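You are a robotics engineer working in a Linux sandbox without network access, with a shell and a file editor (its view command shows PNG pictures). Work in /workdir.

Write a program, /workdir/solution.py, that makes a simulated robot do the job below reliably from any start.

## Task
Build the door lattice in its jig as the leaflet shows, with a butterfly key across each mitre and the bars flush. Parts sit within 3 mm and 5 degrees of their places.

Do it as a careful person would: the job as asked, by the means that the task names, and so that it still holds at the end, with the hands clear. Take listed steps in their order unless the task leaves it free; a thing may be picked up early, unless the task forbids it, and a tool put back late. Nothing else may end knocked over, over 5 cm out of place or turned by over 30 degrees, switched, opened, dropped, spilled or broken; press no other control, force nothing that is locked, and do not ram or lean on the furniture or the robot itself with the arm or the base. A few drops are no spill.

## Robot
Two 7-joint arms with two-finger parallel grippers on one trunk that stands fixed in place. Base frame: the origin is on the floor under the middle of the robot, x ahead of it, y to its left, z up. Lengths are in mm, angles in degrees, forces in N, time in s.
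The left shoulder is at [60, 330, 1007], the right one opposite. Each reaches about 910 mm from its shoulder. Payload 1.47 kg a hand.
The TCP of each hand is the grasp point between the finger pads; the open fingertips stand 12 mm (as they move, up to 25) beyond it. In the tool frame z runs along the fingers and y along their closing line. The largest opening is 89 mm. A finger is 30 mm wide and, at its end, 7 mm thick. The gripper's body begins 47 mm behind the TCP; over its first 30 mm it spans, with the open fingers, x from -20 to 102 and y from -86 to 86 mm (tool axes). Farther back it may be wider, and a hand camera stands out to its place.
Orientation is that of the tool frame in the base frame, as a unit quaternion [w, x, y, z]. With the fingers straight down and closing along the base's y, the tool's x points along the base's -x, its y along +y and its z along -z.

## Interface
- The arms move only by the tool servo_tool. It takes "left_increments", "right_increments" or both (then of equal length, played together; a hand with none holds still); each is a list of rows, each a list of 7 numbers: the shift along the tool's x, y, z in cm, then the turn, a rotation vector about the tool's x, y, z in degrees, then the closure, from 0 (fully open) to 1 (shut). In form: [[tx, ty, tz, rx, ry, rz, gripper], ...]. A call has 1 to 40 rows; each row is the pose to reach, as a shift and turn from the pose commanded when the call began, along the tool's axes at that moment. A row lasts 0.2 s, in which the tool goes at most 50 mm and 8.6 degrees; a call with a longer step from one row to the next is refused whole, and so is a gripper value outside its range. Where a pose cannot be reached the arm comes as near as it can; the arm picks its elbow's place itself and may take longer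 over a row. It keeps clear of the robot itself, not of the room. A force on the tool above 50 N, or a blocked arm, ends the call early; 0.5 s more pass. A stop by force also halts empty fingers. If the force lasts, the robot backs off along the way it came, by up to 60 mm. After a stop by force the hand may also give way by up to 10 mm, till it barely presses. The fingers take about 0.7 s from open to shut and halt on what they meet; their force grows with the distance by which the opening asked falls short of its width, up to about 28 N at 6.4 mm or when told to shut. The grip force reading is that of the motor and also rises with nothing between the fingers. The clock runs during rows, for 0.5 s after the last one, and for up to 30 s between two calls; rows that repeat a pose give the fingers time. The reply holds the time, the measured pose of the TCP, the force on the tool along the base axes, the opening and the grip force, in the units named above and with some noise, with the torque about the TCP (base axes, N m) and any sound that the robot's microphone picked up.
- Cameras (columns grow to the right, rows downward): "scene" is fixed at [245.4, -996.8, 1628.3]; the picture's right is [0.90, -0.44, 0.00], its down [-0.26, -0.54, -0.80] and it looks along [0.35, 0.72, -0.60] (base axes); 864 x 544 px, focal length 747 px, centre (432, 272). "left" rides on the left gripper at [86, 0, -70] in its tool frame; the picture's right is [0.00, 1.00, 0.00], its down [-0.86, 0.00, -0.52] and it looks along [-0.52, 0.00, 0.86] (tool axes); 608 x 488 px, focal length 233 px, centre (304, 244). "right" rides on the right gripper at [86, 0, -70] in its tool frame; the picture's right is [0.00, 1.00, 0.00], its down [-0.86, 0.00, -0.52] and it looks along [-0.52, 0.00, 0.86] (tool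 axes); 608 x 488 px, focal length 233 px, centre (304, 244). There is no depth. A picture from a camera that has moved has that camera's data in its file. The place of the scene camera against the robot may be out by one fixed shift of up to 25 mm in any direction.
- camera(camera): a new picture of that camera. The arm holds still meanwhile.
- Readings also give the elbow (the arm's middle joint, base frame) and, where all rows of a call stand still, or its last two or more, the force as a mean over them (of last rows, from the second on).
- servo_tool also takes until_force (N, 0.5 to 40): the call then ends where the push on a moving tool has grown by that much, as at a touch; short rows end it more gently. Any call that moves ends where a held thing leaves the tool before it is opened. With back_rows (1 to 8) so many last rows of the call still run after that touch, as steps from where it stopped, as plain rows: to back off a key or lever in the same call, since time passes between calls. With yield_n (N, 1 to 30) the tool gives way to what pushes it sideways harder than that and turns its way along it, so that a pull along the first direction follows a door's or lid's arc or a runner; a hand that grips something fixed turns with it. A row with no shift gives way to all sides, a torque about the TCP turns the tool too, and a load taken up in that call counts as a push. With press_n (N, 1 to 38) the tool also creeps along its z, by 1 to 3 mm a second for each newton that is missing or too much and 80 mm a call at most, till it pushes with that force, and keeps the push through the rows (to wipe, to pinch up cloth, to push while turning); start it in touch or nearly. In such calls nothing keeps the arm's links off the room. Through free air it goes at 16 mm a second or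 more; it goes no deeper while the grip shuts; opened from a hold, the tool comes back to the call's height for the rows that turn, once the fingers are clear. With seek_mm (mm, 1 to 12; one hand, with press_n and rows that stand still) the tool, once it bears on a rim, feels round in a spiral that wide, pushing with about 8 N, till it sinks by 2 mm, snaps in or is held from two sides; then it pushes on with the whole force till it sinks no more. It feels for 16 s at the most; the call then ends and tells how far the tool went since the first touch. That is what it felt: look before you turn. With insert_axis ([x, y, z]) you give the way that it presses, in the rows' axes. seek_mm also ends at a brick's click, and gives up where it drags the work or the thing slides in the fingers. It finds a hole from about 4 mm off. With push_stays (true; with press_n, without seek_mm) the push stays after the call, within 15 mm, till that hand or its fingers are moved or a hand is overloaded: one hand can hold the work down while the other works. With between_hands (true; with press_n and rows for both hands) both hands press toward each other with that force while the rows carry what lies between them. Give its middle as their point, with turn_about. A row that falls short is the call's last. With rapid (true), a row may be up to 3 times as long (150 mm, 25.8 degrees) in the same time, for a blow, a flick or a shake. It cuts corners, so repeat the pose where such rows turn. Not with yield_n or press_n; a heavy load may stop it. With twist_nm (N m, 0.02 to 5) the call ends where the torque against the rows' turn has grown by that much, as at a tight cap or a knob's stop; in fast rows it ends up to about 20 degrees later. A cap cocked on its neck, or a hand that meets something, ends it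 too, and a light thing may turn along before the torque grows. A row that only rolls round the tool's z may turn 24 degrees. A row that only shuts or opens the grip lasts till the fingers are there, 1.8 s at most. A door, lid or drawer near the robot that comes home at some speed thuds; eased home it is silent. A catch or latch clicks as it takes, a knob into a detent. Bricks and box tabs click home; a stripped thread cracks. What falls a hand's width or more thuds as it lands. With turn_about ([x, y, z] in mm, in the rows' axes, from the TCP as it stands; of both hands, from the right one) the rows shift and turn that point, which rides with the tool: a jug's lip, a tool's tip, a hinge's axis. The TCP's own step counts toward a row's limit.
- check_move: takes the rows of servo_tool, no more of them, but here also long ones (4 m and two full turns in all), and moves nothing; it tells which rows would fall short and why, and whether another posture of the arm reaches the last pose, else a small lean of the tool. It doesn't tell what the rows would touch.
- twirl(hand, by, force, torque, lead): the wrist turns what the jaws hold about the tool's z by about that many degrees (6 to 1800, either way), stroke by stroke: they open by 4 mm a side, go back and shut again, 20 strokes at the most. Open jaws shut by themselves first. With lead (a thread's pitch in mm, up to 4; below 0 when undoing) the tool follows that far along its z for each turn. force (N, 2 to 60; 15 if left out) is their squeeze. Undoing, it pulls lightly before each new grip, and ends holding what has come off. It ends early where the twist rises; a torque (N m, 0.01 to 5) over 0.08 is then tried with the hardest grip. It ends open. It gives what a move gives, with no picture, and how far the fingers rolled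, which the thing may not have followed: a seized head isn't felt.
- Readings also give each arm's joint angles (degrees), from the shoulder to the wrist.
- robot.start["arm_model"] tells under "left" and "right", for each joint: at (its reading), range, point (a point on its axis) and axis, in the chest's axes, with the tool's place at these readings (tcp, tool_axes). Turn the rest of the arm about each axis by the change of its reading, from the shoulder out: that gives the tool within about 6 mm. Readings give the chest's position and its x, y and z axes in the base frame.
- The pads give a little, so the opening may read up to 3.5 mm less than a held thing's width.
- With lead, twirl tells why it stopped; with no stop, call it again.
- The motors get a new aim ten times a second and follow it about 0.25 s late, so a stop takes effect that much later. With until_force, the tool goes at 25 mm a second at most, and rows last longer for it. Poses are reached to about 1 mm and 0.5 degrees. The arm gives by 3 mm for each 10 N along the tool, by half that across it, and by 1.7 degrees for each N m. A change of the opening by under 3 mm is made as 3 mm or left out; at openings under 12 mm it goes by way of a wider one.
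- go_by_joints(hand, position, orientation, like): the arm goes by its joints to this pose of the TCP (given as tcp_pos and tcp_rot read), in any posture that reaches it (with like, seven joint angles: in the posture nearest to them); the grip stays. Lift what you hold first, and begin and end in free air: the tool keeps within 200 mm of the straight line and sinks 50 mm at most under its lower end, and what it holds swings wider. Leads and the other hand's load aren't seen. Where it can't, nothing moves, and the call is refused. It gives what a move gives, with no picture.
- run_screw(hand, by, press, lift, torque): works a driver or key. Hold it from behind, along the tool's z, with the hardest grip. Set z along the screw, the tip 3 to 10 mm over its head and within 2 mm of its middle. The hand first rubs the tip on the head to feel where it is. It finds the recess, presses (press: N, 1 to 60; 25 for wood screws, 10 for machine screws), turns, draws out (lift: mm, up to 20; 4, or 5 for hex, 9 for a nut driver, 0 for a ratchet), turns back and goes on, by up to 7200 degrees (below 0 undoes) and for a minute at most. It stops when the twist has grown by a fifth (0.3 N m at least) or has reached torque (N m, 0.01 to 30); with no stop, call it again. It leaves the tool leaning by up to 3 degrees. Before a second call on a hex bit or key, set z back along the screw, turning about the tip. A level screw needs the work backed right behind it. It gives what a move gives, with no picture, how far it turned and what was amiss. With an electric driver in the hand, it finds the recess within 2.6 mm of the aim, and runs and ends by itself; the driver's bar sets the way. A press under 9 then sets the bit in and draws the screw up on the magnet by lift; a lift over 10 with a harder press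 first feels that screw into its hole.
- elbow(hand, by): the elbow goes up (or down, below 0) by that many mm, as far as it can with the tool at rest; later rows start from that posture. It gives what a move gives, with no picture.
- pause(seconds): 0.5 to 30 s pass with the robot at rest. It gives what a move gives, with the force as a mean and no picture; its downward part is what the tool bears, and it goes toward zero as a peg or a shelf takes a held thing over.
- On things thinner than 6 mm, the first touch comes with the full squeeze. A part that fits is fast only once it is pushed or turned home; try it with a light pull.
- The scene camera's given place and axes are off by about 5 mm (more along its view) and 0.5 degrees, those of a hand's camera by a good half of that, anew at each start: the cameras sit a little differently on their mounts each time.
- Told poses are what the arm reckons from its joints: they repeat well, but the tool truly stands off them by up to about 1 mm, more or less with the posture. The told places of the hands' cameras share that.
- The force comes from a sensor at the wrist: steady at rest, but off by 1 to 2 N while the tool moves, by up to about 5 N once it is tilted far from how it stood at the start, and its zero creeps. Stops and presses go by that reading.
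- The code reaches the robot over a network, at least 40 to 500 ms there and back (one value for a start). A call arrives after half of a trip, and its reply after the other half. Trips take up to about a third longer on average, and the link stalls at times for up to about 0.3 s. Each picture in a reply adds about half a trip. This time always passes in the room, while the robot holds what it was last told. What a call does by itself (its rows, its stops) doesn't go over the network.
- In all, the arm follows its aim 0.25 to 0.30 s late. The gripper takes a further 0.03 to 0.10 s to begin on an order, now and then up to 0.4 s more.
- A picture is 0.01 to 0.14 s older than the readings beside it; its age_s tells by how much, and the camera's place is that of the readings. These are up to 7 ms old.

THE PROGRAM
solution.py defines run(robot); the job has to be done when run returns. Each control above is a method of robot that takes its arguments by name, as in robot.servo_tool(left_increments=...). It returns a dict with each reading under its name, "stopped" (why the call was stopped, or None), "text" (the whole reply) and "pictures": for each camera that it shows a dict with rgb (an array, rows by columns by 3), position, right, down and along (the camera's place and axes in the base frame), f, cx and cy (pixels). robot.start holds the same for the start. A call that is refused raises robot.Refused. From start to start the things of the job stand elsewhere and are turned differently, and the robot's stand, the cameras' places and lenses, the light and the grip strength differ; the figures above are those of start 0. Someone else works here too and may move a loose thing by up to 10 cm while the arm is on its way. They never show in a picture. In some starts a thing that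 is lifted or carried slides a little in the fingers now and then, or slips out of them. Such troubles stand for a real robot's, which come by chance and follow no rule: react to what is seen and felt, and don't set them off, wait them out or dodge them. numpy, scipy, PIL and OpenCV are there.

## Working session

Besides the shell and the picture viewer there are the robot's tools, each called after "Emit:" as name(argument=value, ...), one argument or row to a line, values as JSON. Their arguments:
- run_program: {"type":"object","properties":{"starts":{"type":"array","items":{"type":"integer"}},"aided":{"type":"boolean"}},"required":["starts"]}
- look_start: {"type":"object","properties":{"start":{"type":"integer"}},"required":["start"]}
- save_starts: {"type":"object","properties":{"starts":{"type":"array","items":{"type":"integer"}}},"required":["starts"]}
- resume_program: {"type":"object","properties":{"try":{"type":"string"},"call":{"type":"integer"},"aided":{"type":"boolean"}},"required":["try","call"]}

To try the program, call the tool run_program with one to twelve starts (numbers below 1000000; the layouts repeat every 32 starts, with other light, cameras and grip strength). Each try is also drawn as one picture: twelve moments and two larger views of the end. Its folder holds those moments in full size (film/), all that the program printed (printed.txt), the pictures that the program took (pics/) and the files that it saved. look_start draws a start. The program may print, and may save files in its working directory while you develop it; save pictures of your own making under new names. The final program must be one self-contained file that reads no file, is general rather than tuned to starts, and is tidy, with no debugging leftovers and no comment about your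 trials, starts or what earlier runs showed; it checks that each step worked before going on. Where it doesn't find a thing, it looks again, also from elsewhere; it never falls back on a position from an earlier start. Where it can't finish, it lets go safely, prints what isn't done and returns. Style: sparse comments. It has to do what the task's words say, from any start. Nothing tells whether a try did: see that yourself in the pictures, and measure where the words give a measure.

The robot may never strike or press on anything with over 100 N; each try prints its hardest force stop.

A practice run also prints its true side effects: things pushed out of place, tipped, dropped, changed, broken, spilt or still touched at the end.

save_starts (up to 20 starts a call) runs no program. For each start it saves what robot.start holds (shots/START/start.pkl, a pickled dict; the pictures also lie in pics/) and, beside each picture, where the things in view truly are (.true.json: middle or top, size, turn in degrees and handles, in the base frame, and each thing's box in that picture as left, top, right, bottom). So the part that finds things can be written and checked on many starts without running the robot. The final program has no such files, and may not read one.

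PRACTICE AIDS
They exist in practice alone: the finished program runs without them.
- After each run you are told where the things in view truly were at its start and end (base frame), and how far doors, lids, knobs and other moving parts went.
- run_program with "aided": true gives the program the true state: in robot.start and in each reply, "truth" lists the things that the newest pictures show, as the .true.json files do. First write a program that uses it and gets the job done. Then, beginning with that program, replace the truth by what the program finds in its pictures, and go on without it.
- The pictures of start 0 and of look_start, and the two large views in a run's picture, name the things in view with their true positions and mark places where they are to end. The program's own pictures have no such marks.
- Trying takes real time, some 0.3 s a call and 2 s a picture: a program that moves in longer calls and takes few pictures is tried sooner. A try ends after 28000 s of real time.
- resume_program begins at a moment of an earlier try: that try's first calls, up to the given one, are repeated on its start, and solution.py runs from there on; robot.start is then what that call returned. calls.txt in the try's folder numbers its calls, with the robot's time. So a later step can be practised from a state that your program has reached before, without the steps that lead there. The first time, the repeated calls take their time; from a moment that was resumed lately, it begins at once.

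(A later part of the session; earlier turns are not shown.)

```bash
cd /workdir; wc -l src/*.py; cat mk.sh; cat src/a_core.py src/b_vision.py
```

```text
  304 src/a_core.py
  202 src/b_vision.py
  306 src/c_find.py
  205 src/d_arm.py
  232 src/e_plan.py
  210 src/f_bench.py
  347 src/g_job.py
   33 src/z_run.py
 1839 total
cat src/*.py > solution.py; python -m pyflakes solution.py 2>/dev/null || python -m py_compile solution.py
"""Builds the door lattice in its jig: rails, butterfly keys, lower bars, upper bars.

Poses are 4x4 matrices in the base frame (mm); angles are in degrees. A part's own frame has
its origin in the middle of its underside, x along its length and z up.
"""
import collections
import contextlib
import functools
import itertools

import cv2
import numpy as np
from scipy.ndimage import gaussian_filter1d
from scipy.optimize import least_squares
from scipy.spatial import ConvexHull, cKDTree
from scipy.spatial.transform import Rotation

BENCH_HEIGHT = 740.0
JIG_HALF, JIG_FLOOR, JIG_PLATE = 145.0, 8.0, 11.0
WORK_AREA = np.array([(-225.0, -620.0), (185.0, 620.0)])  # from the jig's middle; the leaflet is behind it
FRAME_TOP = 30.0
RAIL_OFFSET = 109.0
BAR_LINES = (-66.0, -26.0, 26.0, 66.0)
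FULL_OPENING = 89.0
TRAVEL_HEIGHT = 58.0
CAMERA_PLACE, GAZE = np.array([86.0, 0, -70]), np.array([-0.28, 0, 0.96])
FIXTURES, BARS = ("jig", "rack"), ("lower bar", "upper bar")
BOX_EDGES = [(i + k, (i + 1) % 4 + k) for i in range(4) for k in (0, 4)] + [(i, i + 4) for i in range(4)]
BOX_FACES = np.array([(0, 1, 5, 4), (1, 2, 6, 5), (2, 3, 7, 6), (3, 0, 4, 7), (0, 1, 2, 3), (4, 5, 6, 7)])


# Geometry

def frame(position=(0, 0, 0), turn=(0, 0, 0)):
    pose = np.eye(4)
    pose[:3, :3] = cv2.Rodrigues(np.radians(np.asarray(turn, float)))[0]
    pose[:3, 3] = position
    return pose


def flat(x, y, z, yaw=0.0):
    return frame((x, y, z), (0, 0, yaw))


def leaning(position, heading, lean):
    """Tool pose with the fingers pointing down and, by the lean, toward the heading."""
    return flat(*position, heading) @ frame(turn=(0, -lean, 0)) @ np.diag([1.0, -1, -1, 1])


def inv(pose):
    return np.linalg.inv(pose)


def apply(pose, points):
    return np.asarray(points, float) @ pose[:3, :3].T + pose[:3, 3]


def raised(pose, height):
    return frame((0, 0, height)) @ pose


def turn_of(pose):
    return Rotation.from_matrix(pose[:3, :3]).as_rotvec(degrees=True)


def yaw_of(pose):
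    return np.degrees(np.arctan2(pose[1, 0], pose[0, 0]))


def heading_of(tool):
    return np.degrees(np.arctan2(tool[0, 1], -tool[1, 1]))


def apart(a, b):
    step = inv(a) @ b
    return np.linalg.norm(step[:3, 3]), np.linalg.norm(turn_of(step))


def between(a, b, share):
    step = inv(a) @ b
    return a @ frame(step[:3, 3] * share, turn_of(step) * share)


def wrap(angle):
    return (angle + 180) % 360 - 180


def unit(vectors):
    return vectors / np.linalg.norm(vectors, axis=-1, keepdims=True).clip(1e-12)


def box(x0, x1, y0, y1, z0, z1):
    return [(x0, y0), (x1, y0), (x1, y1), (x0, y1)], z0, z1


def corners_of(prisms):
    return np.array([[(*xy, z) for z in (z0, z1) for xy in outline]
                     for outline, z0, z1 in prisms], float)


def half_spaces(corners):
    a, b, c, d = (corners[:, index] for index in BOX_FACES.T)
    normals = unit(np.cross(c - a, d - b))
    normals *= np.sign(((a - corners.mean(1, keepdims=True)) * normals).sum(2, keepdims=True))
    return normals, (normals * a).sum(2)


def ray_lengths(points, directions, normals, offsets):
    """How far the rays go before they meet one of the solids; infinite if they meet none."""
    size = (len(directions), *offsets.shape)
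    normals = normals.reshape(-1, 3).T
    rate = (directions @ normals).reshape(size)
    rate[np.abs(rate) < 1e-9] = 1e-9
    reach = (offsets - (points @ normals).reshape(len(points), *offsets.shape)) / rate
    enter, leave = np.where(rate < 0, reach, 0).max(2), np.where(rate > 0, reach, 1e9).min(2)
    return np.where(enter < leave, enter, np.inf).min(1)


class Shape:
    """A solid made of four-sided prisms, with sample points along its true edges."""

    def __init__(self, prisms, spacing):
        self.corners = corners_of(prisms)
        self.low, self.high = self.corners.min((0, 1)), self.corners.max((0, 1))
        self.hull = corners_of([box(*np.column_stack([self.low, self.high]).ravel())])[0]
        self.faces, self.hull_faces = half_spaces(self.corners), half_spaces(self.hull[None])
        points, tangents = [], []
        for corner, (i, j) in itertools.product(self.corners, BOX_EDGES):
            count = max(1, int(np.linalg.norm(corner[j] - corner[i]) / spacing))
            points += [corner[i] + (corner[j] - corner[i]) * (k + 0.5) / count for k in range(count)]
            tangents += [corner[j] - corner[i]] * count
        points, tangents = np.array(points), unit(np.array(tangents))
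        u = unit(np.cross(tangents, [0.3, 0.5, 0.81]))
        v = np.cross(tangents, u)
        probes = np.array([np.cos(a) * u + np.sin(a) * v for a in np.arange(24) * np.pi / 12])
        inside = np.array([self.contains(points + 0.03 * probe) for probe in probes])
        solid, outward = inside.sum(0), -unit((probes * inside[..., None]).sum(0))
        keep = np.flatnonzero((solid != 12) & (solid < 24))
        doubles = cKDTree(points[keep]).query_pairs(0.4 * spacing, output_type="ndarray")
        keep = np.delete(keep, doubles[:, 1])
        self.points, self.tangents, self.outward = points[keep], tangents[keep], outward[keep]
        self.convex = solid[keep] < 12

    def contains(self, points):
        normals, offsets = self.faces
        depth = (points @ normals.reshape(-1, 3).T).reshape(len(points), *offsets.shape)
        return (depth <= offsets + 1e-9).all(2).any(1)

    def hides(self, points, eye, skin):
        directions = unit(eye - points)
        hidden = ray_lengths(points, directions, *self.hull_faces) < np.inf
        hidden[hidden] = ray_lengths(points[hidden], directions[hidden], self.faces[0], self.faces[1] - skin) < np.inf
        return hidden

    def surface(self, count):
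        """Points spread over the faces, and their normals, as long as the area that each stands for."""
        a, b, c, d = (self.corners[:, index].reshape(-1, 3) for index in BOX_FACES.T)
        areas = np.cumsum(np.linalg.norm(np.cross(c - a, d - b), axis=1) / 2)
        face = np.searchsorted(areas, (np.arange(count) + 0.5) * areas[-1] / count)
        u, v = (np.arange(count)[:, None] * ratio % 1 for ratio in (0.75488, 0.56984))
        points = (a[face] * u + b[face] * (1 - u)) * v + (d[face] * u + c[face] * (1 - u)) * (1 - v)
        normals = self.faces[0].reshape(-1, 3)[face]
        outer = ~self.contains(points + 0.05 * normals)
        return points[outer], normals[outer] * areas[-1] / count


def jig_prisms():
    outer, inner, end, floor, top = 144.75, 125.5, 70.2, 7.6, 16.6
    prisms = [box(-outer, outer, -outer, outer, 0, floor)]
    for a, b in itertools.product((1, -1), repeat=2):
        prisms += [box(a * inner, a * outer, b * end, b * outer, floor, top),
                   box(a * end, a * inner, b * inner, b * outer, floor, top)]
    return prisms


def rack_prisms():
    half_x, half_y, slot, floor, top = 112.8, 130.8, 100.25, 5.0, 9.6
    walls = [-half_y, *(32 * (k - 3.5) + s * 5 for k in range(8) for s in (-1, 1)), half_y]
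    return ([box(-half_x, half_x, -half_y, half_y, 0, floor)]
            + [box(s * slot, s * half_x, -half_y, half_y, floor, top) for s in (1, -1)]
            + [box(-slot, slot, a, b, floor, top) for a, b in zip(walls[::2], walls[1::2])])


def teeth(half_length, half_gap):
    ends = [-half_length, *(line + s * half_gap for line in BAR_LINES for s in (-1, 1)), half_length]
    return list(zip(ends[::2], ends[1::2]))


def rail_prisms():
    """The side with the pockets faces +y."""
    top, socket_floor, end = 22.0, 14.0, 70.33
    prisms = [box(-end, end, -16, 10, 0, top), box(-end, end, 10, 16, 0, 4)]
    prisms += [box(a, b, 10, 16, 4, top) for a, b in teeth(end, 4.33)[1:-1]]
    tip, heel = np.array([124.8, -16]), np.array([92.8, 16])
    along, inward, middle = unit(heel - tip), unit(np.array([-1.0, -1])), (tip + heel) / 2
    waist = [middle + s * 4.92 * along for s in (-1, 1)]
    wing = [middle + s * 8.4 * along + 14.2 * inward for s in (-1, 1)]
    foot = (wing[0][0], -16)
    pieces = [([(end, -16), tip, heel, (end, 16)], 0, socket_floor),
              ([foot, tip, waist[0], wing[0]], socket_floor, top),
              ([(end, -16), foot, wing[0], wing[1]], socket_floor, top),
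              ([wing[1], waist[1], heel, (end, 16)], socket_floor, top),
              ([(end, -16), wing[1], (end, 16), (end, 0)], socket_floor, top)]
    return prisms + [(np.array(outline) * (s, 1), z0, z1) for s in (1, -1) for outline, z0, z1 in pieces]


def key_prisms():
    return [([(0, -4.42), (s * 13.85, -7.8), (s * 13.85, 7.8), (0, 4.42)], 0.2, 16.8) for s in (1, -1)]


def bar_prisms(notches_up):
    spine, comb = ((0.1, 8.7), (8.7, 17.9)) if notches_up else ((9.3, 17.9), (0.1, 9.3))
    return ([box(-98.15, 98.15, -3.96, 3.96, *spine)]
            + [box(a, b, -3.96, 3.96, *comb) for a, b in teeth(98.15, 4.58)])


SHAPES = {"jig": Shape(jig_prisms(), 3.0), "rack": Shape(rack_prisms(), 3.5),
          "rail": Shape(rail_prisms(), 1.8), "key": Shape(key_prisms(), 0.9),
          "lower bar": Shape(bar_prisms(True), 1.5), "upper bar": Shape(bar_prisms(False), 1.5)}


class Thing:
    def __init__(self, kind, pose, settled=False):
        self.kind, self.pose, self.settled = kind, pose, settled

    @property
    def shape(self):
        return SHAPES[self.kind]

    @property
    def hull(self):
        return apply(self.pose, self.shape.hull)

    @property
    def pale(self):
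        return self.kind in ("key", *BARS)

    @property
    def up(self):
        """The thing's own axis that points up most nearly."""
        rise = self.pose[2, :3]
        return np.sign(rise) * (np.arange(3) == np.abs(rise).argmax())

    @property
    def tip(self):
        """The turn that lays the upright part on the face on which it now lies."""
        x, y, z = self.up
        return (180, 0, 0) if z < 0 else (90 * y, -90 * x, 0)

    @property
    def askew(self):
        return self.pose[2, :3] @ self.up < np.cos(np.radians(5))

    @property
    def plain(self):
        """Whether a face without notches is on top."""
        return self.kind != "key" and self.up[2] == (1 if self.kind == "upper bar" else -1)

    def crisp(self, index):
        """Which of these edge samples lie neither in a corner nor low down, where shadows blur them."""
        levels = self.shape.hull @ self.up
        floor = levels.max() - 3.5 if self.pale else levels.min() + 1
        return self.shape.convex[index] & (self.shape.points[index] @ self.up > floor)


def in_work_area(jig, points, margin=0.0):
    points = apply(inv(jig.pose), points)[..., :2]
    return ((points > WORK_AREA[0] + margin) & (points < WORK_AREA[1] - margin)).all(-1)


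def resting(kind, turn):
    """Pose of a part that is turned over like this and rests centred on the origin."""
    corners = apply(frame(turn=turn), SHAPES[kind].hull)
    return frame((*-corners.mean(0)[:2], -round(corners[:, 2].min())), turn)


def like_poses(kind, pose):
    """The poses at which a part takes up the same room as at this one."""
    turns = [(0, 0, 0), (0, 0, 180), (180, 0, 0), (0, 180, 0)][:{"rail": 1, "key": 4}.get(kind, 2)]
    return [pose @ resting(kind, turn) for turn in turns]


def offsets(part, goal):
    """How far the part's corners are from where they belong: sideways at most, and in height at most."""
    gaps = min((part.hull - apply(pose, part.shape.hull) for pose in like_poses(part.kind, goal)),
               key=np.linalg.norm)
    return np.linalg.norm(gaps[:, :2], axis=1).max(), gaps[:, 2].max()


def tip_length(opening):
    return np.interp(opening, [0, 18, 36, 53, 71, 89], [25.0, 25.5, 24.7, 22.6, 18.6, 12.5])


def hand_boxes(opening):
    """Pads, ribs, links, body and camera of a hand, in its tool frame."""
    tip, inner = tip_length(opening), opening / 2
    boxes = []
    for s in (1, -1):
        boxes += [box(-15, 15, s * inner, s * (inner + 6.6), tip - 42, tip),
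                  box(-8.5, 8.5, s * inner, s * (inner + 12.5), tip - 42, tip - 7),
                  box(-17, 17, s * inner, s * (inner + 20), tip - 55, tip - 36),
                  box(-18, 18, s * inner, s * min(86, inner + 58), -47, tip - 54)]
    return boxes + [box(-24, 28, -65, 65, -77, -47), box(-38, 38, -65, 65, -150, -77),
                    box(66, 104, -20, 20, -100, -58), box(-50, 50, -50, 50, -330, -150)]


# Fitting shapes to the edges in pictures

JIG_TO_HOUSING = np.array([0.771, 0.775, 0.835])
IN_PLANE, IN_SEAT = (2, 2, 0.02, 0.02, 0.01, 1), (4, 4, 4, 1, 2, 3)
ON_LEVEL, NEAR_LEVEL, ANYHOW = (9, 9, 0.3, 0, 0, 9), (9, 9, 9, 0.5, 0.5, 9), (9, 9, 9, 9, 9, 9)


class Shot:
    """A picture of a hand camera, with the best known pose of that camera."""

    def __init__(self, picture, camera, mount, opening):
        self.image = np.asarray(picture["rgb"], np.float32)
        self.focal, self.centre = picture["f"], np.array([picture["cx"], picture["cy"]]) - 0.5
        self.camera, self.mount, self.opening = camera, mount, opening
        rows, columns = self.image.shape[:2]
        housing = self.image[-rows // 15:-3, 3 * columns // 8:5 * columns // 8]
        self.grey = np.median(housing, axis=(0, 1)).clip(20) * JIG_TO_HOUSING
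        mask = np.ones(self.image.shape[:2], np.uint8)
        mask[2:-2, 2:-2] = 0
        for corners in corners_of(hand_boxes(opening)[:9]):
            outline = self.project(apply(self.tool, corners)).astype(np.int32)
            cv2.fillConvexPoly(mask, cv2.convexHull(outline), 1)
        self.free = cv2.dilate(mask, np.ones((11, 11))) == 0

    @property
    def tool(self):
        return self.camera @ inv(self.mount)

    @property
    def eye(self):
        return self.camera[:3, 3]

    def project(self, points):
        local = (points - self.eye) @ self.camera[:3, :3]
        return self.centre + self.focal * local[..., :2] / local[..., 2:].clip(1.0)

    def sees(self, pixels):
        column, row = np.moveaxis(np.rint(pixels).astype(int), -1, 0)
        rows, columns = self.free.shape
        return self.free[row.clip(0, rows - 1), column.clip(0, columns - 1)]

    def sample(self, pixels, method=cv2.INTER_CUBIC):
        pixels = pixels.astype(np.float32)
        return cv2.remap(self.image, pixels[..., 0], pixels[..., 1], method,
                         borderMode=cv2.BORDER_REPLICATE)

    def trace(self, points, tangents):
        pixels = self.project(points)
        along = unit(self.project(points + 0.1 * tangents) - pixels)
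        return pixels, along, along[:, ::-1] * (1, -1)

    def in_sight(self, points, owner, things):
        index = np.flatnonzero(self.sees(self.project(points)))
        for other in things:
            if len(index):
                local = inv(other.pose)
                index = index[~other.shape.hides(apply(local, points[index]), apply(local, self.eye),
                                                 0.02 if other is owner else 0.0)]
        return index

    def clear_edges(self, things, wanted):
        """For each wanted thing, its edge samples that are in sight and apart from other edges."""
        spans = {t: self.project(apply(t.pose, t.shape.hull)) for t in things}

        def overlap(a, b):
            return (spans[a].min(0) < spans[b].max(0) + 4).all() and (spans[b].min(0) < spans[a].max(0) + 4).all()

        visible, traces = {}, []
        for thing in things:
            if any(overlap(thing, other) and (thing.pale or not other.pale) for other in wanted):
                points = apply(thing.pose, thing.shape.points)
                index = self.in_sight(points, thing, [t for t in things if overlap(t, thing)])
                visible[thing] = index
                traces.append(self.trace(points[index], thing.shape.tangents[index] @ thing.pose[:3, :3].T))
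        pixels, _, normals = (np.vstack(column) for column in zip(*traces))
        alone = np.ones(len(pixels), bool)
        pairs = cKDTree(pixels).query_pairs(3.0, output_type="ndarray")
        for own, other in (pairs.T, pairs.T[::-1]):
            gap = pixels[own] - pixels[other]
            across = np.abs((gap * normals[own]).sum(1))
            alike = np.abs((normals[own] * normals[other]).sum(1)) > 0.6
            alone[own[(across > 0.5) & (alike | ((gap ** 2).sum(1) - across ** 2 < 1))]] = False
        parts = np.split(alone, np.cumsum([len(index) for index in visible.values()])[:-1])
        return {t: index[ok] for (t, index), ok in zip(visible.items(), parts) if t in wanted}

    def match(self, points, tangents, span):
        """Offset (px) from each edge sample to the edge nearby, its weight, and px per mm of shift."""
        pixels, along, normals = self.trace(points, tangents)
        steps = np.arange(-span - 2.5, span + 2.6, 0.5)
        line = pixels[:, None] + steps[:, None] * normals[:, None]
        profile = sum(self.sample(line + k * along[:, None]) for k in (-1, 0, 1)) / 3
        slope = 2 * np.linalg.norm(gaussian_filter1d(profile, 1.3, axis=1, order=1), axis=2)
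        peaks = (slope >= np.roll(slope, 1, 1)) & (slope > np.roll(slope, -1, 1)) & (np.abs(steps) <= span)
        best = (slope * peaks * np.exp(-0.85 * (steps / span) ** 2)).argmax(1).clip(1, len(steps) - 2)
        rows = np.arange(len(best))
        before, peak, after = (slope[rows, best + k] for k in (-1, 0, 1))
        offset = steps[best] + (0.25 * (before - after) / np.minimum(before - 2 * peak + after, -1e-6)).clip(-1, 1)
        weight = np.where(peaks[rows, best] & (peak > 3.5), np.minimum(peak / 15, 1), 0)
        axes = self.camera[:3, :3]
        depth = (points - self.eye) @ axes[:, 2]
        gain = np.column_stack([self.focal * normals, -((pixels - self.centre) * normals).sum(1)])
        return offset, weight, gain / depth[:, None] @ axes.T


def match_edges(shot, thing, index, span):
    """Points, offsets (px), weights, px per mm of shift, and px per mm that the thing seems to swell."""
    shape, axes = thing.shape, thing.pose[:3, :3]
    points = apply(thing.pose, shape.points[index])
    offset, weight, gain = shot.match(points, shape.tangents[index] @ axes.T, span)
    weight = weight * np.where(thing.crisp(index), 1.0, 0.25)
    return points, offset, weight, gain, (gain * (shape.outward[index] @ axes.T)).sum(1)


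def robust_step(pivot, prior, freedom, matches, span, sign=1):
    """The motion about the pivot that best closes the matched offsets."""
    points, offset, weight, gain, swell = (np.concatenate(column) for column in zip(*matches))
    gain = sign * gain @ pivot[:3, :3]
    slope = np.column_stack([gain, np.radians(np.cross(apply(inv(pivot), points), gain)), swell])
    gone = inv(prior) @ pivot
    gone, stiffness = np.r_[gone[:3, 3], turn_of(gone), 0], np.maximum((*freedom, 0.5), 1e-4) ** -2.0
    step = np.zeros(7)
    for scale in np.geomspace(span, max(0.3, span / 5), 6):
        trust = weight / (1 + ((offset - slope @ step) / scale) ** 2)
        step = np.linalg.solve(slope.T @ (slope * trust[:, None]) + np.diag(stiffness),
                               slope.T @ (trust * offset) - stiffness * gone)
    return pivot @ frame(step[:3], step[3:6]) @ inv(pivot)


def fit_thing(thing, shots, things, freedom, spans=(5, 3, 2, 1.5), pivot=None):
    """Moves the thing onto its edges; freedom is the spread of shifts and turns at the pivot."""
    things = [t for t in things if t is not thing] + [thing]
    if pivot is None:
        pivot = flat(*thing.hull.mean(0), yaw_of(thing.pose))
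    prior = pivot
    for count, span in enumerate(spans):
        if count % 2 == 0:
            seen = [(shot, shot.clear_edges(things, [thing])[thing]) for shot in shots]
            seen = [(shot, index) for shot, index in seen if len(index)]
        if not seen:
            return 0.0
        motion = robust_step(pivot, prior, freedom, [match_edges(s, thing, i, span) for s, i in seen], span)
        thing.pose, pivot = motion @ thing.pose, motion @ pivot
    return support(thing, seen)


def support(thing, seen):
    """Share of the expected edges that are there, for the worse of two edge directions."""
    found, crosswise = [], []
    for shot, index in seen:
        _, offset, weight, gain, _ = match_edges(shot, thing, index, 3)
        crisp, across = thing.crisp(index), np.abs(thing.shape.tangents[index, 0]) < 0.9
        leeway = 0.25 + 0.008 * across * np.abs(thing.shape.points[index, 0])
        near = np.abs(offset) < 0.55 + leeway * np.linalg.norm(gain, axis=1)
        found += list((near & (weight > 0))[crisp])
        crosswise += list(across[crisp])
    found, crosswise = np.array(found, bool), np.array(crosswise, bool)
    shares = [found[group].mean() for group in (crosswise, ~crosswise) if group.sum() > 2]
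    return min(shares) if len(found) > 15 else 0.0


def fit_camera(shot, things, landmarks):
    """Corrects the camera's pose by things whose places are settled."""
    seen = []
    for thing, index in shot.clear_edges(things, landmarks).items():
        rays = apply(thing.pose, thing.shape.points[index]) - shot.eye
        index = index[unit(rays)[:, 2] < -0.45]
        if len(index) > 20:
            seen.append((thing, index))
    start, freedom = shot.camera, (0.5, 0.5, 0.5, 0.04, 0.04, 0.04)
    for span in (4, 3, 2, 1.5) if seen else ():
        matches = [match_edges(shot, thing, index, span) for thing, index in seen]
        shot.camera = robust_step(shot.camera, start, freedom, matches, span, -1) @ shot.camera


def fit_mount(shots, jig):
    """The error of a camera's told pose, from several views of the jig, which is located too."""
    told, values = [shot.camera for shot in shots], np.zeros(10)

    def misfit(values, views):
        error, place = frame(values[:3], values[3:6]), jig.pose @ flat(*values[6:])
        gaps = [inv(place) @ camera @ error @ seen for camera, seen in views]
        return np.concatenate([values[:3] / 4, values[3:6] / 0.4]
                              + [np.r_[gap[:3, 3] / 0.2, turn_of(gap) / 0.06] for gap in gaps])

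    for spans in ((10, 7, 4, 3, 2, 1.5), (4, 3, 2, 1.5), (2, 1.5)):
        views = []
        for shot, camera in zip(shots, told):
            shot.camera = camera @ frame(values[:3], values[3:6])
            seen = Thing("jig", jig.pose @ flat(*values[6:]))
            if fit_thing(seen, [shot], [], (8, 8, 8, 0.7, 0.7, 0.7), spans) > 0.65:
                views.append((camera, inv(shot.camera) @ seen.pose))
        if len(views) < 3:
            return None
        fit = least_squares(misfit, values, loss="soft_l1", args=(views,))
        values = fit.x
    print('mount', len(views), values.round(2), 'rms', np.sqrt((fit.fun[6:].reshape(-1, 6) ** 2).mean(0)).round(2))  # DBG
    if len(views) < 5 or np.abs(fit.fun).mean() > 3:
        return None
    jig.pose = jig.pose @ flat(*values[6:])
    return frame(values[:3], values[3:6])
```

```bash
cd /workdir; cat src/c_find.py src/d_arm.py
```

```text
# Finding things

CONVINCING = 0.76


def tint(kind, colours, grey):
    """From 0 to 1: how well colours, taken relative to the jig's grey, suit the kind."""
    red, green, blue = np.moveaxis(np.log(colours.clip(1) / grey), -1, 0)

    def ramp(value, low, high):
        return np.clip((value - low) / (high - low), 0, 1)

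    if kind in ("jig", "rack"):
        return ramp(red + blue - 2 * green, -0.22, -0.1) * ramp(np.abs(blue - red), 0.2, 0.1) * ramp(green, 0.55, 0.3)
    if kind == "rail":
        return ramp(red - green, 0.14, 0.28)
    glare = ramp(colours[..., 0], 235, 252)
    lit, shaded = ramp(green, -0.35, 0.15), ramp(green, -1.1, -0.7) * ramp(2 * green - red - blue, 0.0, 0.08)
    return ramp(red - blue + 0.13 * glare, 0.08, 0.22) * ramp(red - green, -0.12, 0.0) * np.maximum(lit, shaded)


class TopView:
    """The pictures, laid together on a level plane."""

    def __init__(self, shots, kind, centre, half, height, cell):
        self.cell, self.origin = cell, np.subtract(centre, half)
        xs, ys = (np.arange(c - h, c + h, cell) for c, h in zip(centre, half))
        grid = np.stack([*np.meshgrid(xs, ys, indexing="ij"), np.full((len(xs), len(ys)), height)], -1)
        layers, total = np.zeros((*grid.shape[:2], 3)), np.zeros(grid.shape[:2])
        for shot in shots:
            pixels = shot.project(grid)
            weight = shot.sees(pixels) * (-unit(grid - shot.eye)[..., 2]) ** 6
            if not weight.any():
                continue
            colours = shot.sample(pixels, cv2.INTER_LINEAR)
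            smooth = cv2.GaussianBlur(np.log(colours + 15), (0, 0), 0.9)
            slope = (cv2.Sobel(smooth, -1, 0, 1) + 1j * cv2.Sobel(smooth, -1, 1, 0)) / 8
            doubled = (slope ** 2).sum(2)
            doubled /= np.abs(doubled) + 0.03 ** 2
            layers += weight[..., None] * np.dstack([tint(kind, colours, shot.grey), doubled.real, doubled.imag])
            total += weight
        layers /= total[..., None].clip(1e-9)
        self.tint, self.edges = layers[..., 0].astype(np.float32), layers[..., 1] + 1j * layers[..., 2]

    def at(self, layer, points):
        index = np.rint((points - self.origin) / self.cell).astype(int).clip(0, np.array(layer.shape) - 1)
        return layer[index[..., 0], index[..., 1]]


def footprint(shape, pose, cell, half):
    image = np.zeros((2 * half + 1, 2 * half + 1), np.uint8)
    for corners in apply(pose, shape.corners):
        outline = np.rint((corners[:, 1::-1] / cell + half) * 16).astype(np.int32)
        cv2.fillConvexPoly(image, cv2.convexHull(outline), 1, shift=4)
    return image


def likely_places(view, shape, lying, taken, most):
    """Places and yaws where a patch of the right tint has the thing's outline."""
    radius = np.linalg.norm(apply(lying, shape.hull)[:, :2], axis=1).max()
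    half = int(radius / view.cell) + 4
    free = view.tint.copy()
    for thing in taken:
        outline = (apply(thing.pose, thing.shape.hull)[:, :2] - view.origin)[:, ::-1] / view.cell
        cv2.fillConvexPoly(free, cv2.convexHull(np.rint(outline).astype(np.int32)), 0)
    best, yaws = np.zeros(free.shape), np.zeros(free.shape)
    for yaw in np.arange(-90, 90, 4 if radius > 50 else 15):
        inside = footprint(shape, flat(0, 0, 0, yaw) @ lying, view.cell, half)
        ring = cv2.dilate(inside, np.ones((5, 5))) - inside
        score = cv2.filter2D(free, -1, (inside / inside.sum() - 0.7 * ring / ring.sum()).astype(np.float32),
                             borderType=cv2.BORDER_CONSTANT)
        yaws[score > best] = yaw
        best = np.maximum(best, score)
    cells = np.dstack([*np.indices(best.shape), np.zeros(best.shape)]) * view.cell + (*view.origin, 0)
    size = np.abs(apply(lying, shape.hull)).max(0)[:2]
    for _ in range(most):
        peak = np.unravel_index(best.argmax(), best.shape)
        if best[peak] < 0.22:
            return
        place = flat(*cells[peak], yaws[peak])
        yield place
        best[(np.abs(apply(inv(place), cells)[..., :2]) < size + 7).all(2)] = 0


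def snap_to_edges(shots, kind, place, lying):
    """The pose near this place at which the outline of the top face meets most edges."""
    shape = SHAPES[kind]
    points, tangents = apply(lying, shape.points), shape.tangents @ lying[:3, :3].T
    top = np.flatnonzero((points[:, 2] > points[:, 2].max() - (4 if kind == "key" else 1))
                         & (np.abs(tangents[:, 2]) < 0.5))
    top = top[::1 + len(top) // 300]
    points, doubled = points[top], -(tangents[top, 0] + 1j * tangents[top, 1]) ** 2
    crosswise = np.abs(tangents[top, 0]) < 0.9
    weights = np.where(crosswise, 1 / max(crosswise.sum(), 1), 1 / max((~crosswise).sum(), 1))
    radius = np.linalg.norm(points[:, :2], axis=1).max()
    half = np.abs(points @ place[:3, :3].T).max(0)[:2] + 25
    view = TopView(shots, kind, place[:2, 3], half, place[2, 3] + points[:, 2].mean(), 1.0)
    shifts = np.array(list(itertools.product(range(-12, 13), range(-7, 8), [0]))) @ place[:3, :3].T
    yaws = np.arange(-5, 5.1, 0.5) if radius > 50 else np.arange(-90, 90, 4.0)
    if kind == "rail" or (radius > 50 and lying[2, 2] < 0.9):
        yaws = np.r_[yaws, yaws + 180]
    options = []
    for yaw in yaws:
        pose = place @ flat(0, 0, 0, yaw)
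        edges = view.at(view.edges, (apply(pose, points) + shifts[:, None])[..., :2])
        scores = (edges @ (weights * np.conj(doubled * np.exp(2j * np.radians(yaw_of(pose)))))).real
        options.append((scores.max(), frame(shifts[scores.argmax()]) @ pose @ lying))
    return max(options, key=lambda option: option[0])[1]


def best_shots(shots, thing):
    """Up to three pictures that show most of the thing from nearest by, the best one first."""
    points = apply(thing.pose, thing.shape.points[::10])
    worth = {shot: np.mean(shot.sees(shot.project(points)) / np.linalg.norm(points - shot.eye, axis=1) ** 3)
             for shot in shots}
    ranked = sorted(shots, key=worth.get, reverse=True)[:3]
    return [shot for shot in ranked if worth[shot] >= 0.3 * worth[ranked[0]]]


def likeness(thing, shots, things, unseen=0.0):
    """Fits the thing on its level; from 0 to 1, how well edges, colour and free room bear it out."""
    shape, up, others = thing.shape, thing.up, [other for other in things if other is not thing]
    top = (shape.points - 3 * shape.outward * (up == 0))[shape.points @ up > (shape.hull @ up).max() - 3.5]
    shares, weights = [], []
    for shot in best_shots(shots, thing):
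        seen = Thing(thing.kind, thing.pose)
        share = fit_thing(seen, [shot], others, ON_LEVEL)
        face = apply(seen.pose, top)
        face = face[shot.in_sight(face, seen, others)]
        if len(face) > 0.3 * len(top):
            thing.pose = thing.pose if shares else seen.pose
            colour = tint(thing.kind, shot.sample(shot.project(face[None])), shot.grey).mean()
            shares.append(min(share, 0.3 + colour) * (np.abs(seen.hull - thing.hull).max() < 6))
            weights.append((len(face) / np.linalg.norm(face.mean(0) - shot.eye)) ** 3)
    core = apply(thing.pose, shape.points - 3 * shape.outward)
    thing.note = np.round(shares, 2)  # DBG
    if not shares:
        return unseen
    if any(t.shape.contains(apply(inv(t.pose), core)).mean() > 0.05 for t in others):
        return 0.0
    return (max(shares) + np.average(shares, weights=weights)) / 2


def merit(option):
    """A plain top fits a notched one too, but not the other way round."""
    share, thing = option
    return share + 0.2 * (share > 0.8 and not thing.plain)


def candidates(kinds, shots, things, region, level, lying=np.eye(4), freedom=ON_LEVEL, most=14):
    """Likeness and pose of things of these like kinds, other than those known, at about this level."""
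    shape, fixture = SHAPES[kinds[0]], kinds[0] in FIXTURES
    view = TopView(shots, kinds[0], *region, level + apply(lying, shape.hull)[:, 2].max(), 4.0 if fixture else 2.5)
    taken = [t for t in things if (fixture or t.kind not in FIXTURES) and t.hull[:, 2].max() > level + 3]
    for place in likely_places(view, shape, lying, taken, most):
        place = raised(place, level)
        near = best_shots(shots, Thing(kinds[0], place @ lying))
        options = []
        for kind in kinds:
            thing = Thing(kind, snap_to_edges(near if freedom is ON_LEVEL else near[:1], kind, place, lying))
            if freedom is not ON_LEVEL:
                fit_thing(thing, near[:1], things, freedom, (6, 4, 3, 2))
                fit_thing(thing, near, things, freedom, (7, 5))
            options.append((likeness(thing, near, things), thing))
        for o in options: o[1].notes = [q[0] for q in options]  # DBG
        yield max(options, key=merit)


class Trace:
    """Where a picture shows the colour of a kind of part, though no known thing accounts for it."""

    def __init__(self, shot, kind, things, level):
        self.shot, size = shot, shot.free.shape
        pixels = np.indices(size)[::-1].transpose(1, 2, 0)
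        rays = unit(np.dstack([(pixels - shot.centre) / shot.focal, np.ones(size)])) @ shot.camera[:3, :3].T
        self.depth, alike = (shot.eye[2] - level) / (-rays[..., 2]).clip(1e-3), np.zeros(size, np.uint8)
        for thing in things:
            outline = cv2.convexHull(shot.project(thing.hull).clip(-9999, 9999).astype(np.int32))
            over = np.nonzero(cv2.fillConvexPoly(np.zeros_like(alike), outline, 1) & shot.free)
            depth = ray_lengths(apply(inv(thing.pose), [shot.eye]), rays[over] @ thing.pose[:3, :3],
                                *thing.shape.faces)
            alike[over] = np.where(depth < self.depth[over], thing.pale or thing.kind == kind, alike[over])
            self.depth[over] = np.minimum(depth, self.depth[over])
        self.value = (2 * tint(kind, cv2.GaussianBlur(shot.image, (0, 0), 0.8), shot.grey) - 1) * shot.free
        self.value = np.minimum(self.value, 1.0 - cv2.dilate(alike, np.ones((5, 5))))
        for jig in (thing for thing in things if thing.kind == "jig"):
            reach = (shot.eye[2] - level - 20) / (-rays[..., 2:]).clip(1e-3)
            self.value = np.minimum(self.value, in_work_area(jig, shot.eye + reach * rays))

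    def at(self, points):
        """From -1 to 1: how much the picture speaks for the part's being at each point."""
        row, column = np.moveaxis(np.rint(self.shot.project(points)[..., ::-1]).astype(int)
                                  .clip(0, np.array(self.value.shape) - 1), -1, 0)
        hidden = np.linalg.norm(self.shot.eye - points, axis=-1) > self.depth[row, column] + 2
        return np.where(hidden, -0.25, self.value[row, column])


def coverage(traces, surface, poses):
    """For each pose, the pixels within the part's outline that have its colour, less those that haven't."""
    points, normals = (vectors @ poses[..., :3, :3].swapaxes(-1, -2) for vectors in surface)
    points, total = points + poses[..., None, :3, 3], 0.0
    for trace in traces:
        sight = trace.shot.eye - points
        areas = (sight * normals).sum(-1).clip(0) * trace.shot.focal ** 2 / np.linalg.norm(sight, axis=-1) ** 3
        total += (areas * trace.at(points)).sum(-1)
    return total


def scattered(random, size, shift, turn):
    """Random poses with these spreads."""
    poses = np.tile(np.eye(4), (*size, 1, 1))
    turns = Rotation.from_euler("xyz", random.normal(0, turn, (np.prod(size), 3)), degrees=True)
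    poses[..., :3, :3] = turns.as_matrix().reshape(*size, 3, 3)
    poses[..., :3, 3] = random.normal(0, shift, (*size, 3))
    return poses


def covering_poses(kind, traces, seeds, random):
    """Unlike poses near the seeds at which the part fills a patch of its colour, the best one first."""
    shape = SHAPES[kind]
    centre, half = shape.hull.mean(0), (shape.high - shape.low) / 2
    points, normals = shape.surface(240)
    swell = 1 + 4 / half
    surface, halo = (points - centre, normals), ((points - centre) * swell, normals * swell.prod() / swell)

    def fill(poses):
        return coverage(traces, surface, poses) - 0.3 * coverage(traces, halo, poses)

    def climb(poses, spreads):
        for spread in spreads:
            steps = scattered(random, (len(poses), 16), spread * np.sqrt(half / 9),
                              np.degrees(1.5 * spread / np.sqrt(half @ half - half ** 2)))
            steps[:, 0] = np.eye(4)
            options = poses[:, None] @ steps
            scores = fill(options)
            poses = options[np.arange(len(poses)), scores.argmax(1)][np.argsort(-scores.max(1))[:-1]]
        return poses

    poses = scattered(random, (4000,), 2, (360, 360 if kind == "key" else 7, 360))
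    poses[:, :3, 3] += random.choice(seeds, len(poses))
    poses = climb(poses[np.argsort(-fill(poses))[:50]], np.geomspace(6, 1.2, 25))
    turns = np.array([frame(turn=(roll, 0, 0)) for roll in range(0, 360, 45)])
    poses = climb((poses[:6, None] @ turns).reshape(-1, 4, 4), np.geomspace(3, 0.5, 25))
    poses = (poses[:, None] @ np.array([np.eye(4), frame(turn=(0, 180, 0))])).reshape(-1, 4, 4)
    found = []
    for pose in poses @ frame(-centre):
        if all(max(apart(pose, twin)) > 20 for other in found for twin in like_poses(kind, other)):
            found.append(pose)
    return found[:16]


def find_stray(kind, shots, things, region, level, random):
    """Likeness and pose of what looks most like a part that lies anyhow, also on other things."""
    traces = [Trace(shot, kind, things, level) for shot in shots]
    centre, half = np.array([*region[0], level + 30]), np.array([*region[1], 30])
    seeds = random.uniform(centre - half, centre + half, (int(half.prod() / 10), 3))
    seeds = seeds[sum(trace.at(seeds) for trace in traces) > 1.2]
    if not len(seeds):
        return 0.0, None
    options, surface = [], SHAPES[kind].surface(3000)
    poses = covering_poses(kind, traces, seeds, random)
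    for _ in range(2):
        for pose in poses:
            part = Thing(kind, pose)
            fit_thing(part, best_shots(shots, part), things, ANYHOW, (6, 4, 3, 2, 1.5))
            share = likeness(part, shots, things) * (part.hull[:, 2].min() < level + 50)
            options.append((merit((share, part)) * coverage(traces, surface, part.pose), share, part))
        options.sort(key=lambda option: (option[1] > CONVINCING, option[0]), reverse=True)
        poses = [part.pose @ resting(kind, (0, pitch, 0)) for _, _, part in options[:3] for pitch in (0, 180)]
    return options[0][1:]


def fit_held(part, shot, things):
    """Moves a held part to where it now sits; a great change has to show clearly to be believed."""
    expected, fits, others = part.pose, [], [thing for thing in things if thing is not part]
    pads = flat(*apply(shot.tool, (0, 0, 15)), heading_of(shot.tool))

    def consider(sunk, turn, doubt, *method):
        seen = Thing(part.kind, raised(pads @ frame(turn=turn) @ inv(pads) @ expected, -sunk))
        share = fit_thing(seen, [shot], others, *method)
        shift, angle = (seen.hull - part.hull).mean(0), apart(seen.pose, expected)[1]
        if not sunk or shift[2] < -1:
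            fits.append((share - doubt - 0.01 * np.linalg.norm(shift) - 0.004 * angle, share, seen.pose))

    consider(0, (0, 0, 0), 0.0, IN_PLANE, (2, 1.5, 1.5))
    consider(0, (0, 0, 0), 0.02, IN_PLANE)
    for sunk in (2.5, 5, 8) if max(fit[1] for fit in fits) < 0.9 else ():
        consider(sunk, (0, 0, 0), 0.12, (0.5, 0.5, 4, 0.02, 0.01, 1))
    if part.kind == "key":
        pads[:3, 3] = part.hull.mean(0)
        for sunk, roll in itertools.product((0, 4), range(-40, 41, 10)):
            consider(sunk, (0, roll, 0), 0.2 + 0.02 * sunk, (2, 1, 4, 3, 8, 3), (7, 5, 3, 2, 1.5), pads)
    elif max(fit[1] for fit in fits) < 0.72:
        for sunk, pitch in itertools.product((0, 3, 7), (0, -6, 6, -14, 14, -24, 24)):
            consider(sunk, (0, pitch, 0), 0.12, (5, 1, 5, 3, 5, 5), (7, 5, 3, 2, 1.5), pads)
    scores, shares, poses = (np.array(column) for column in zip(*fits))
    if part.kind == "key":
        # Its few edges fit at several rolls; its outline tells them apart.
        trace = Trace(shot, "key", [thing for thing in others if thing.pale], 0.0)
        covered = coverage([trace], part.shape.surface(3000), poses)
        scores += covered * max(covered.max(), 0) / 4e5
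    part.pose = poses[scores.argmax()]
    part.note = scores.argmax(), shares[:2].max(), fits  # DBG
    return shares[scores.argmax()]


# Arms

class Trouble(Exception):
    """A step that didn't work out and may be tried again."""


class Arm:
    def __init__(self, robot, side):
        self.robot, self.side = robot, side
        self.sign = 1 if side == "left" else -1
        model, chest = robot.start["arm_model"][side], np.array(robot.start["chest position"])
        self.zero, self.limits = np.array(model["at"]), np.array(model["range"])
        self.points, self.axes = np.array(model["point"]) + chest, unit(np.array(model["axis"]))
        self.rest = frame(model["tcp"] + chest, turn_of(np.array(model["tool_axes"]).T))
        self.shoulder = self.points[0]
        self.upper_arm, self.forearm = np.linalg.norm(self.points[[0, 4]] - self.points[3], axis=1)
        self.kink = np.arccos(abs(unit(self.points[4] - self.points[3]) @ self.axes[4]))
        wrist = apply(inv(self.rest), self.points[4])
        self.wrist_back, self.wrist_aside = -wrist[2], np.hypot(*wrist[:2])
        self.closure, self.told_mounts, self.mount_error = 0.0, [], np.eye(4)
        self.held, self.grip, self.width, self.snug = None, None, 0.0, False
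        self.read(robot.start)
        self.aim = self.pose
        # Both turn true poses into the arm's own: over the whole bench, and where it last looked.
        self.bias, self.drift = np.eye(4), np.eye(4)

    def read(self, reply):
        w, x, y, z = reply[self.side + "_tcp_rot"]
        self.pose = frame(reply[self.side + "_tcp_pos"], Rotation.from_quat([x, y, z, w]).as_rotvec(degrees=True))
        self.joints = np.array(reply[self.side + "_joint angles"])
        self.opening, self.squeeze = reply[self.side + "_width"], reply[self.side + "_grasp_force"]
        self.force = np.array(reply[self.side + "_ft_force"])  # DBG

    def arrive(self, reply, goal):
        """Takes in the reply to a move; tells why it was stopped, if it was."""
        self.read(reply)
        stopped, (distance, angle) = reply["stopped"], apart(self.pose, goal)
        self.aim = self.pose if stopped or distance > 2 or angle > 1 else goal
        if self.held and (abs(self.opening - self.width) > 3 or "left the tool" in (stopped or "")):
            self.held.pose = self.pose @ self.grip
            raise Trouble(f"the {self.held.kind} slipped out of the fingers")
        if distance > 10 and not stopped:
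            raise Trouble("the arm fell short of a pose")
        return stopped

    def forward(self, joints):
        motion, points, axes = np.eye(4), [], []
        for point, axis, angle in zip(self.points, self.axes, joints - self.zero):
            points.append(apply(motion, point))
            axes.append(motion[:3, :3] @ axis)
            link = frame(turn=axis * angle)
            link[:3, 3] = point - link[:3, :3] @ point
            motion = motion @ link
        return motion @ self.rest, np.array(points), np.array(axes)

    def stretch(self, pose):
        """How far the elbow (mm) and the wrist (degrees) are from being straight at this tool pose."""
        along = pose[:3, 2]
        offset = pose[:3, 3] - self.wrist_back * along - self.shoulder
        ahead, aside = offset @ along, np.linalg.norm(np.cross(offset, along)) - self.wrist_aside
        span = np.hypot(ahead, aside)
        cosine = (span ** 2 + self.forearm ** 2 - self.upper_arm ** 2) / (2 * span * self.forearm)
        bend = np.arctan2(aside, ahead) - np.arccos(min(cosine, 1)) - self.kink
        return self.upper_arm + self.forearm - span, np.degrees(bend)

    def twist(self, pose):
        """The tool's heading, counted from the direction in which the arm reaches."""
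        offset = pose[:3, 3] - self.wrist_back * pose[:3, 2] - self.shoulder
        return wrap(heading_of(pose) - np.degrees(np.arctan2(offset[1], offset[0])))

    def posture(self, pose):
        """Joint angles that reach the pose with the elbow up and the wrist straight, or None."""
        offset = pose[:3, 3] - self.wrist_back * pose[:3, 2] - self.shoulder
        joints = np.array([np.degrees(np.arctan2(offset[1], offset[0])) * self.axes[0, 2], 25, 0, 95, 0, 50,
                           -self.twist(pose) * (self.axes[6] @ self.rest[:3, 2])])
        low, high = self.limits[:, 0] + 6, self.limits[:, 1] - 6
        low[3] = 27
        for count in range(50):
            reached, points, axes = self.forward(joints)
            error = np.r_[(pose - reached)[:3, 3] / 300, np.radians(turn_of(pose @ inv(reached)))]
            if count > 20 and np.abs(error).max() < 3e-4:
                return joints
            slope = np.vstack([np.cross(axes, reached[:3, 3] - points).T / 300, axes.T])
            ease = -np.radians(joints) * (0, 0, 0.5, 0, 0.12, 0, 0) * (count < 20)
            step = ease + slope.T @ np.linalg.solve(slope @ slope.T + 1e-4 * np.eye(6), error - slope @ ease)
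            joints = np.clip(joints + np.degrees(step) * min(1, 0.4 / (np.abs(step).max() + 1e-9)), low, high)
        return None

    def play(self, poses, **options):
        """Follows the poses, one a row."""
        rows = []
        for pose in poses:
            step = inv(self.aim) @ pose
            rows.append([float(v) for v in (*step[:3, 3] / 10, *turn_of(step), self.closure)])
        try:
            reply = self.robot.servo_tool(**{self.side + "_increments": rows}, **options)
        except self.robot.Refused as refusal:
            raise Trouble(f"a move was refused: {refusal}") from refusal
        return self.arrive(reply, poses[-1])

    def glide(self, *goals, stride=20.0, **options):
        """Goes straight from pose to pose, by stride mm a row."""
        poses = [self.aim]
        for goal in goals:
            distance, angle = apart(poses[-1], goal)
            count = int(np.clip(max(distance / stride, angle / 6) + 1, 1, 38 // len(goals)))
            poses += [between(poses[-1], goal, k / count) for k in range(1, count + 1)]
        return self.play(poses[1:] + poses[-1:], **options)

    def open_to(self, opening):
        self.closure = float(np.clip(1 - opening / FULL_OPENING, 0, 1))
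        self.play([self.aim] * 2)

    def hold(self, part, snug):
        """Notes that the fingers have shut on the part."""
        self.held, self.width, self.snug = part, self.opening, snug
        self.grip = inv(self.aim) @ self.drift @ part.pose
        if self.opening < 3:
            raise Trouble(f"the {part.kind} slipped out of the fingers")

    def let_go(self):
        """Opens the fingers a little; in a snug grip, not so far that their backs jam in the notches."""
        for spare in (1.9, 2.4, 2.2, 1.6, 2.7, 1.1) * 4 if self.snug else (4.4, 6):
            self.open_to(self.width + spare)
            if self.snug: dbg('loosen', round(self.opening - self.width, 1), spare, self.squeeze)  # DBG
            if self.squeeze < 1 and 0.25 < self.opening - self.width < (2.45 if self.snug else 9):
                return
            self.open_to(0)
        raise Trouble("the fingers don't come free")

    def work_down(self, seat, force, radius):
        """Lowers the tool to the seat and circles where it catches; gives the height that is left."""
        self.glide(raised(seat, -3), stride=2, until_force=5)
        for _ in range(3):
            left = self.pose[2, 3] - seat[2, 3]
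            dbg('   caught', round(left, 2), (self.pose - seat)[:2, 3], self.force)  # DBG
            if left < 1.3:
                break
            here = raised(seat, left - 1.2)
            circle = [frame((radius * np.cos(a), radius * np.sin(a), 0)) @ here for a in np.arange(14) / 2]
            self.play(circle + [here] * 2)
            self.glide(raised(seat, -3), stride=2, until_force=force)
            if self.pose[2, 3] - seat[2, 3] > left - 1:
                break
        return self.pose[2, 3] - seat[2, 3]

    def outline(self):
        """Corners of the hand and of what it holds, in the tool frame."""
        corners = corners_of(hand_boxes(self.opening)).reshape(-1, 3)
        return np.vstack([corners, apply(self.grip, self.held.shape.hull)]) if self.held else corners

    def sweep(self, goal):
        """The poses that a move by the joints passes through."""
        joints = self.posture(goal)
        if joints is None:
            raise Trouble("a pose is out of reach")
        return [self.forward(step)[0] for step in np.linspace(self.joints, joints, 11)]

    def swing(self, goal, splits=3):
        """Goes through free air by the joints, in pieces that keep near the straight line."""
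        poses = self.sweep(goal)
        lowest = np.array([apply(pose, self.outline())[:, 2].min() for pose in poses])
        sag = (np.linspace(lowest[0], lowest[-1], len(poses)) - lowest).max()
        bulge = poses[5][:3, 3] - (poses[0][:3, 3] + goal[:3, 3]) / 2
        turned = flat(0, 0, 0, wrap(np.diff([heading_of(pose) for pose in poses])).sum() / 2)
        middle = between(turned @ poses[0], inv(turned) @ goal, 0.5)
        middle[:3, 3] = poses[5][:3, 3] - bulge
        if splits and (sag > 7 or np.linalg.norm(bulge) > 25) and self.posture(middle) is not None:
            self.swing(middle, splits - 1)
            self.swing(goal, splits - 1)
        elif not self.set_joints(goal, self.posture(goal)) and self.glide(middle, goal, stride=30):
            raise Trouble("the hand met something on its way")

    def set_joints(self, goal, joints):
        """Tells whether the robot found a way to the pose, with about these joint angles."""
        x, y, z, w = (float(v) for v in Rotation.from_matrix(goal[:3, :3]).as_quat())
        try:
            reply = self.robot.go_by_joints(hand=self.side, position=goal[:3, 3].tolist(),
                                            orientation=[w, x, y, z], like=joints.tolist())
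        except self.robot.Refused:
            dbg('refused', goal[:3, 3], self.joints, joints.round())  # DBG
            return False
        if self.arrive(reply, goal):
            raise Trouble("the hand met something on its way")
        return True

    def unwind(self, place):
        """Turns the wrist back if it has flipped over, at a place with room above and ahead."""
        if abs(self.joints[4]) > 100 and self.joints[5] < -15:
            dbg('UNWIND', self.joints)  # DBG
            with contextlib.suppress(Trouble):
                self.glide(place)
            for joints in np.linspace(self.joints, self.posture(place), 6)[1:]:
                self.set_joints(self.forward(joints)[0], joints)

    def shoot(self):
        picture = self.robot.camera(camera=self.side)["pictures"][self.side]
        axes = np.array([picture["right"], picture["down"], picture["along"]]).T
        told = frame(picture["position"], turn_of(axes))
        mount = inv(self.pose) @ told
        self.told_mounts.append(np.r_[mount[:3, 3], turn_of(mount)])
        mount = frame(*np.median(self.told_mounts, axis=0).reshape(2, 3))
        return Shot(picture, inv(self.bias) @ told @ self.mount_error, mount @ self.mount_error, self.opening)
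```

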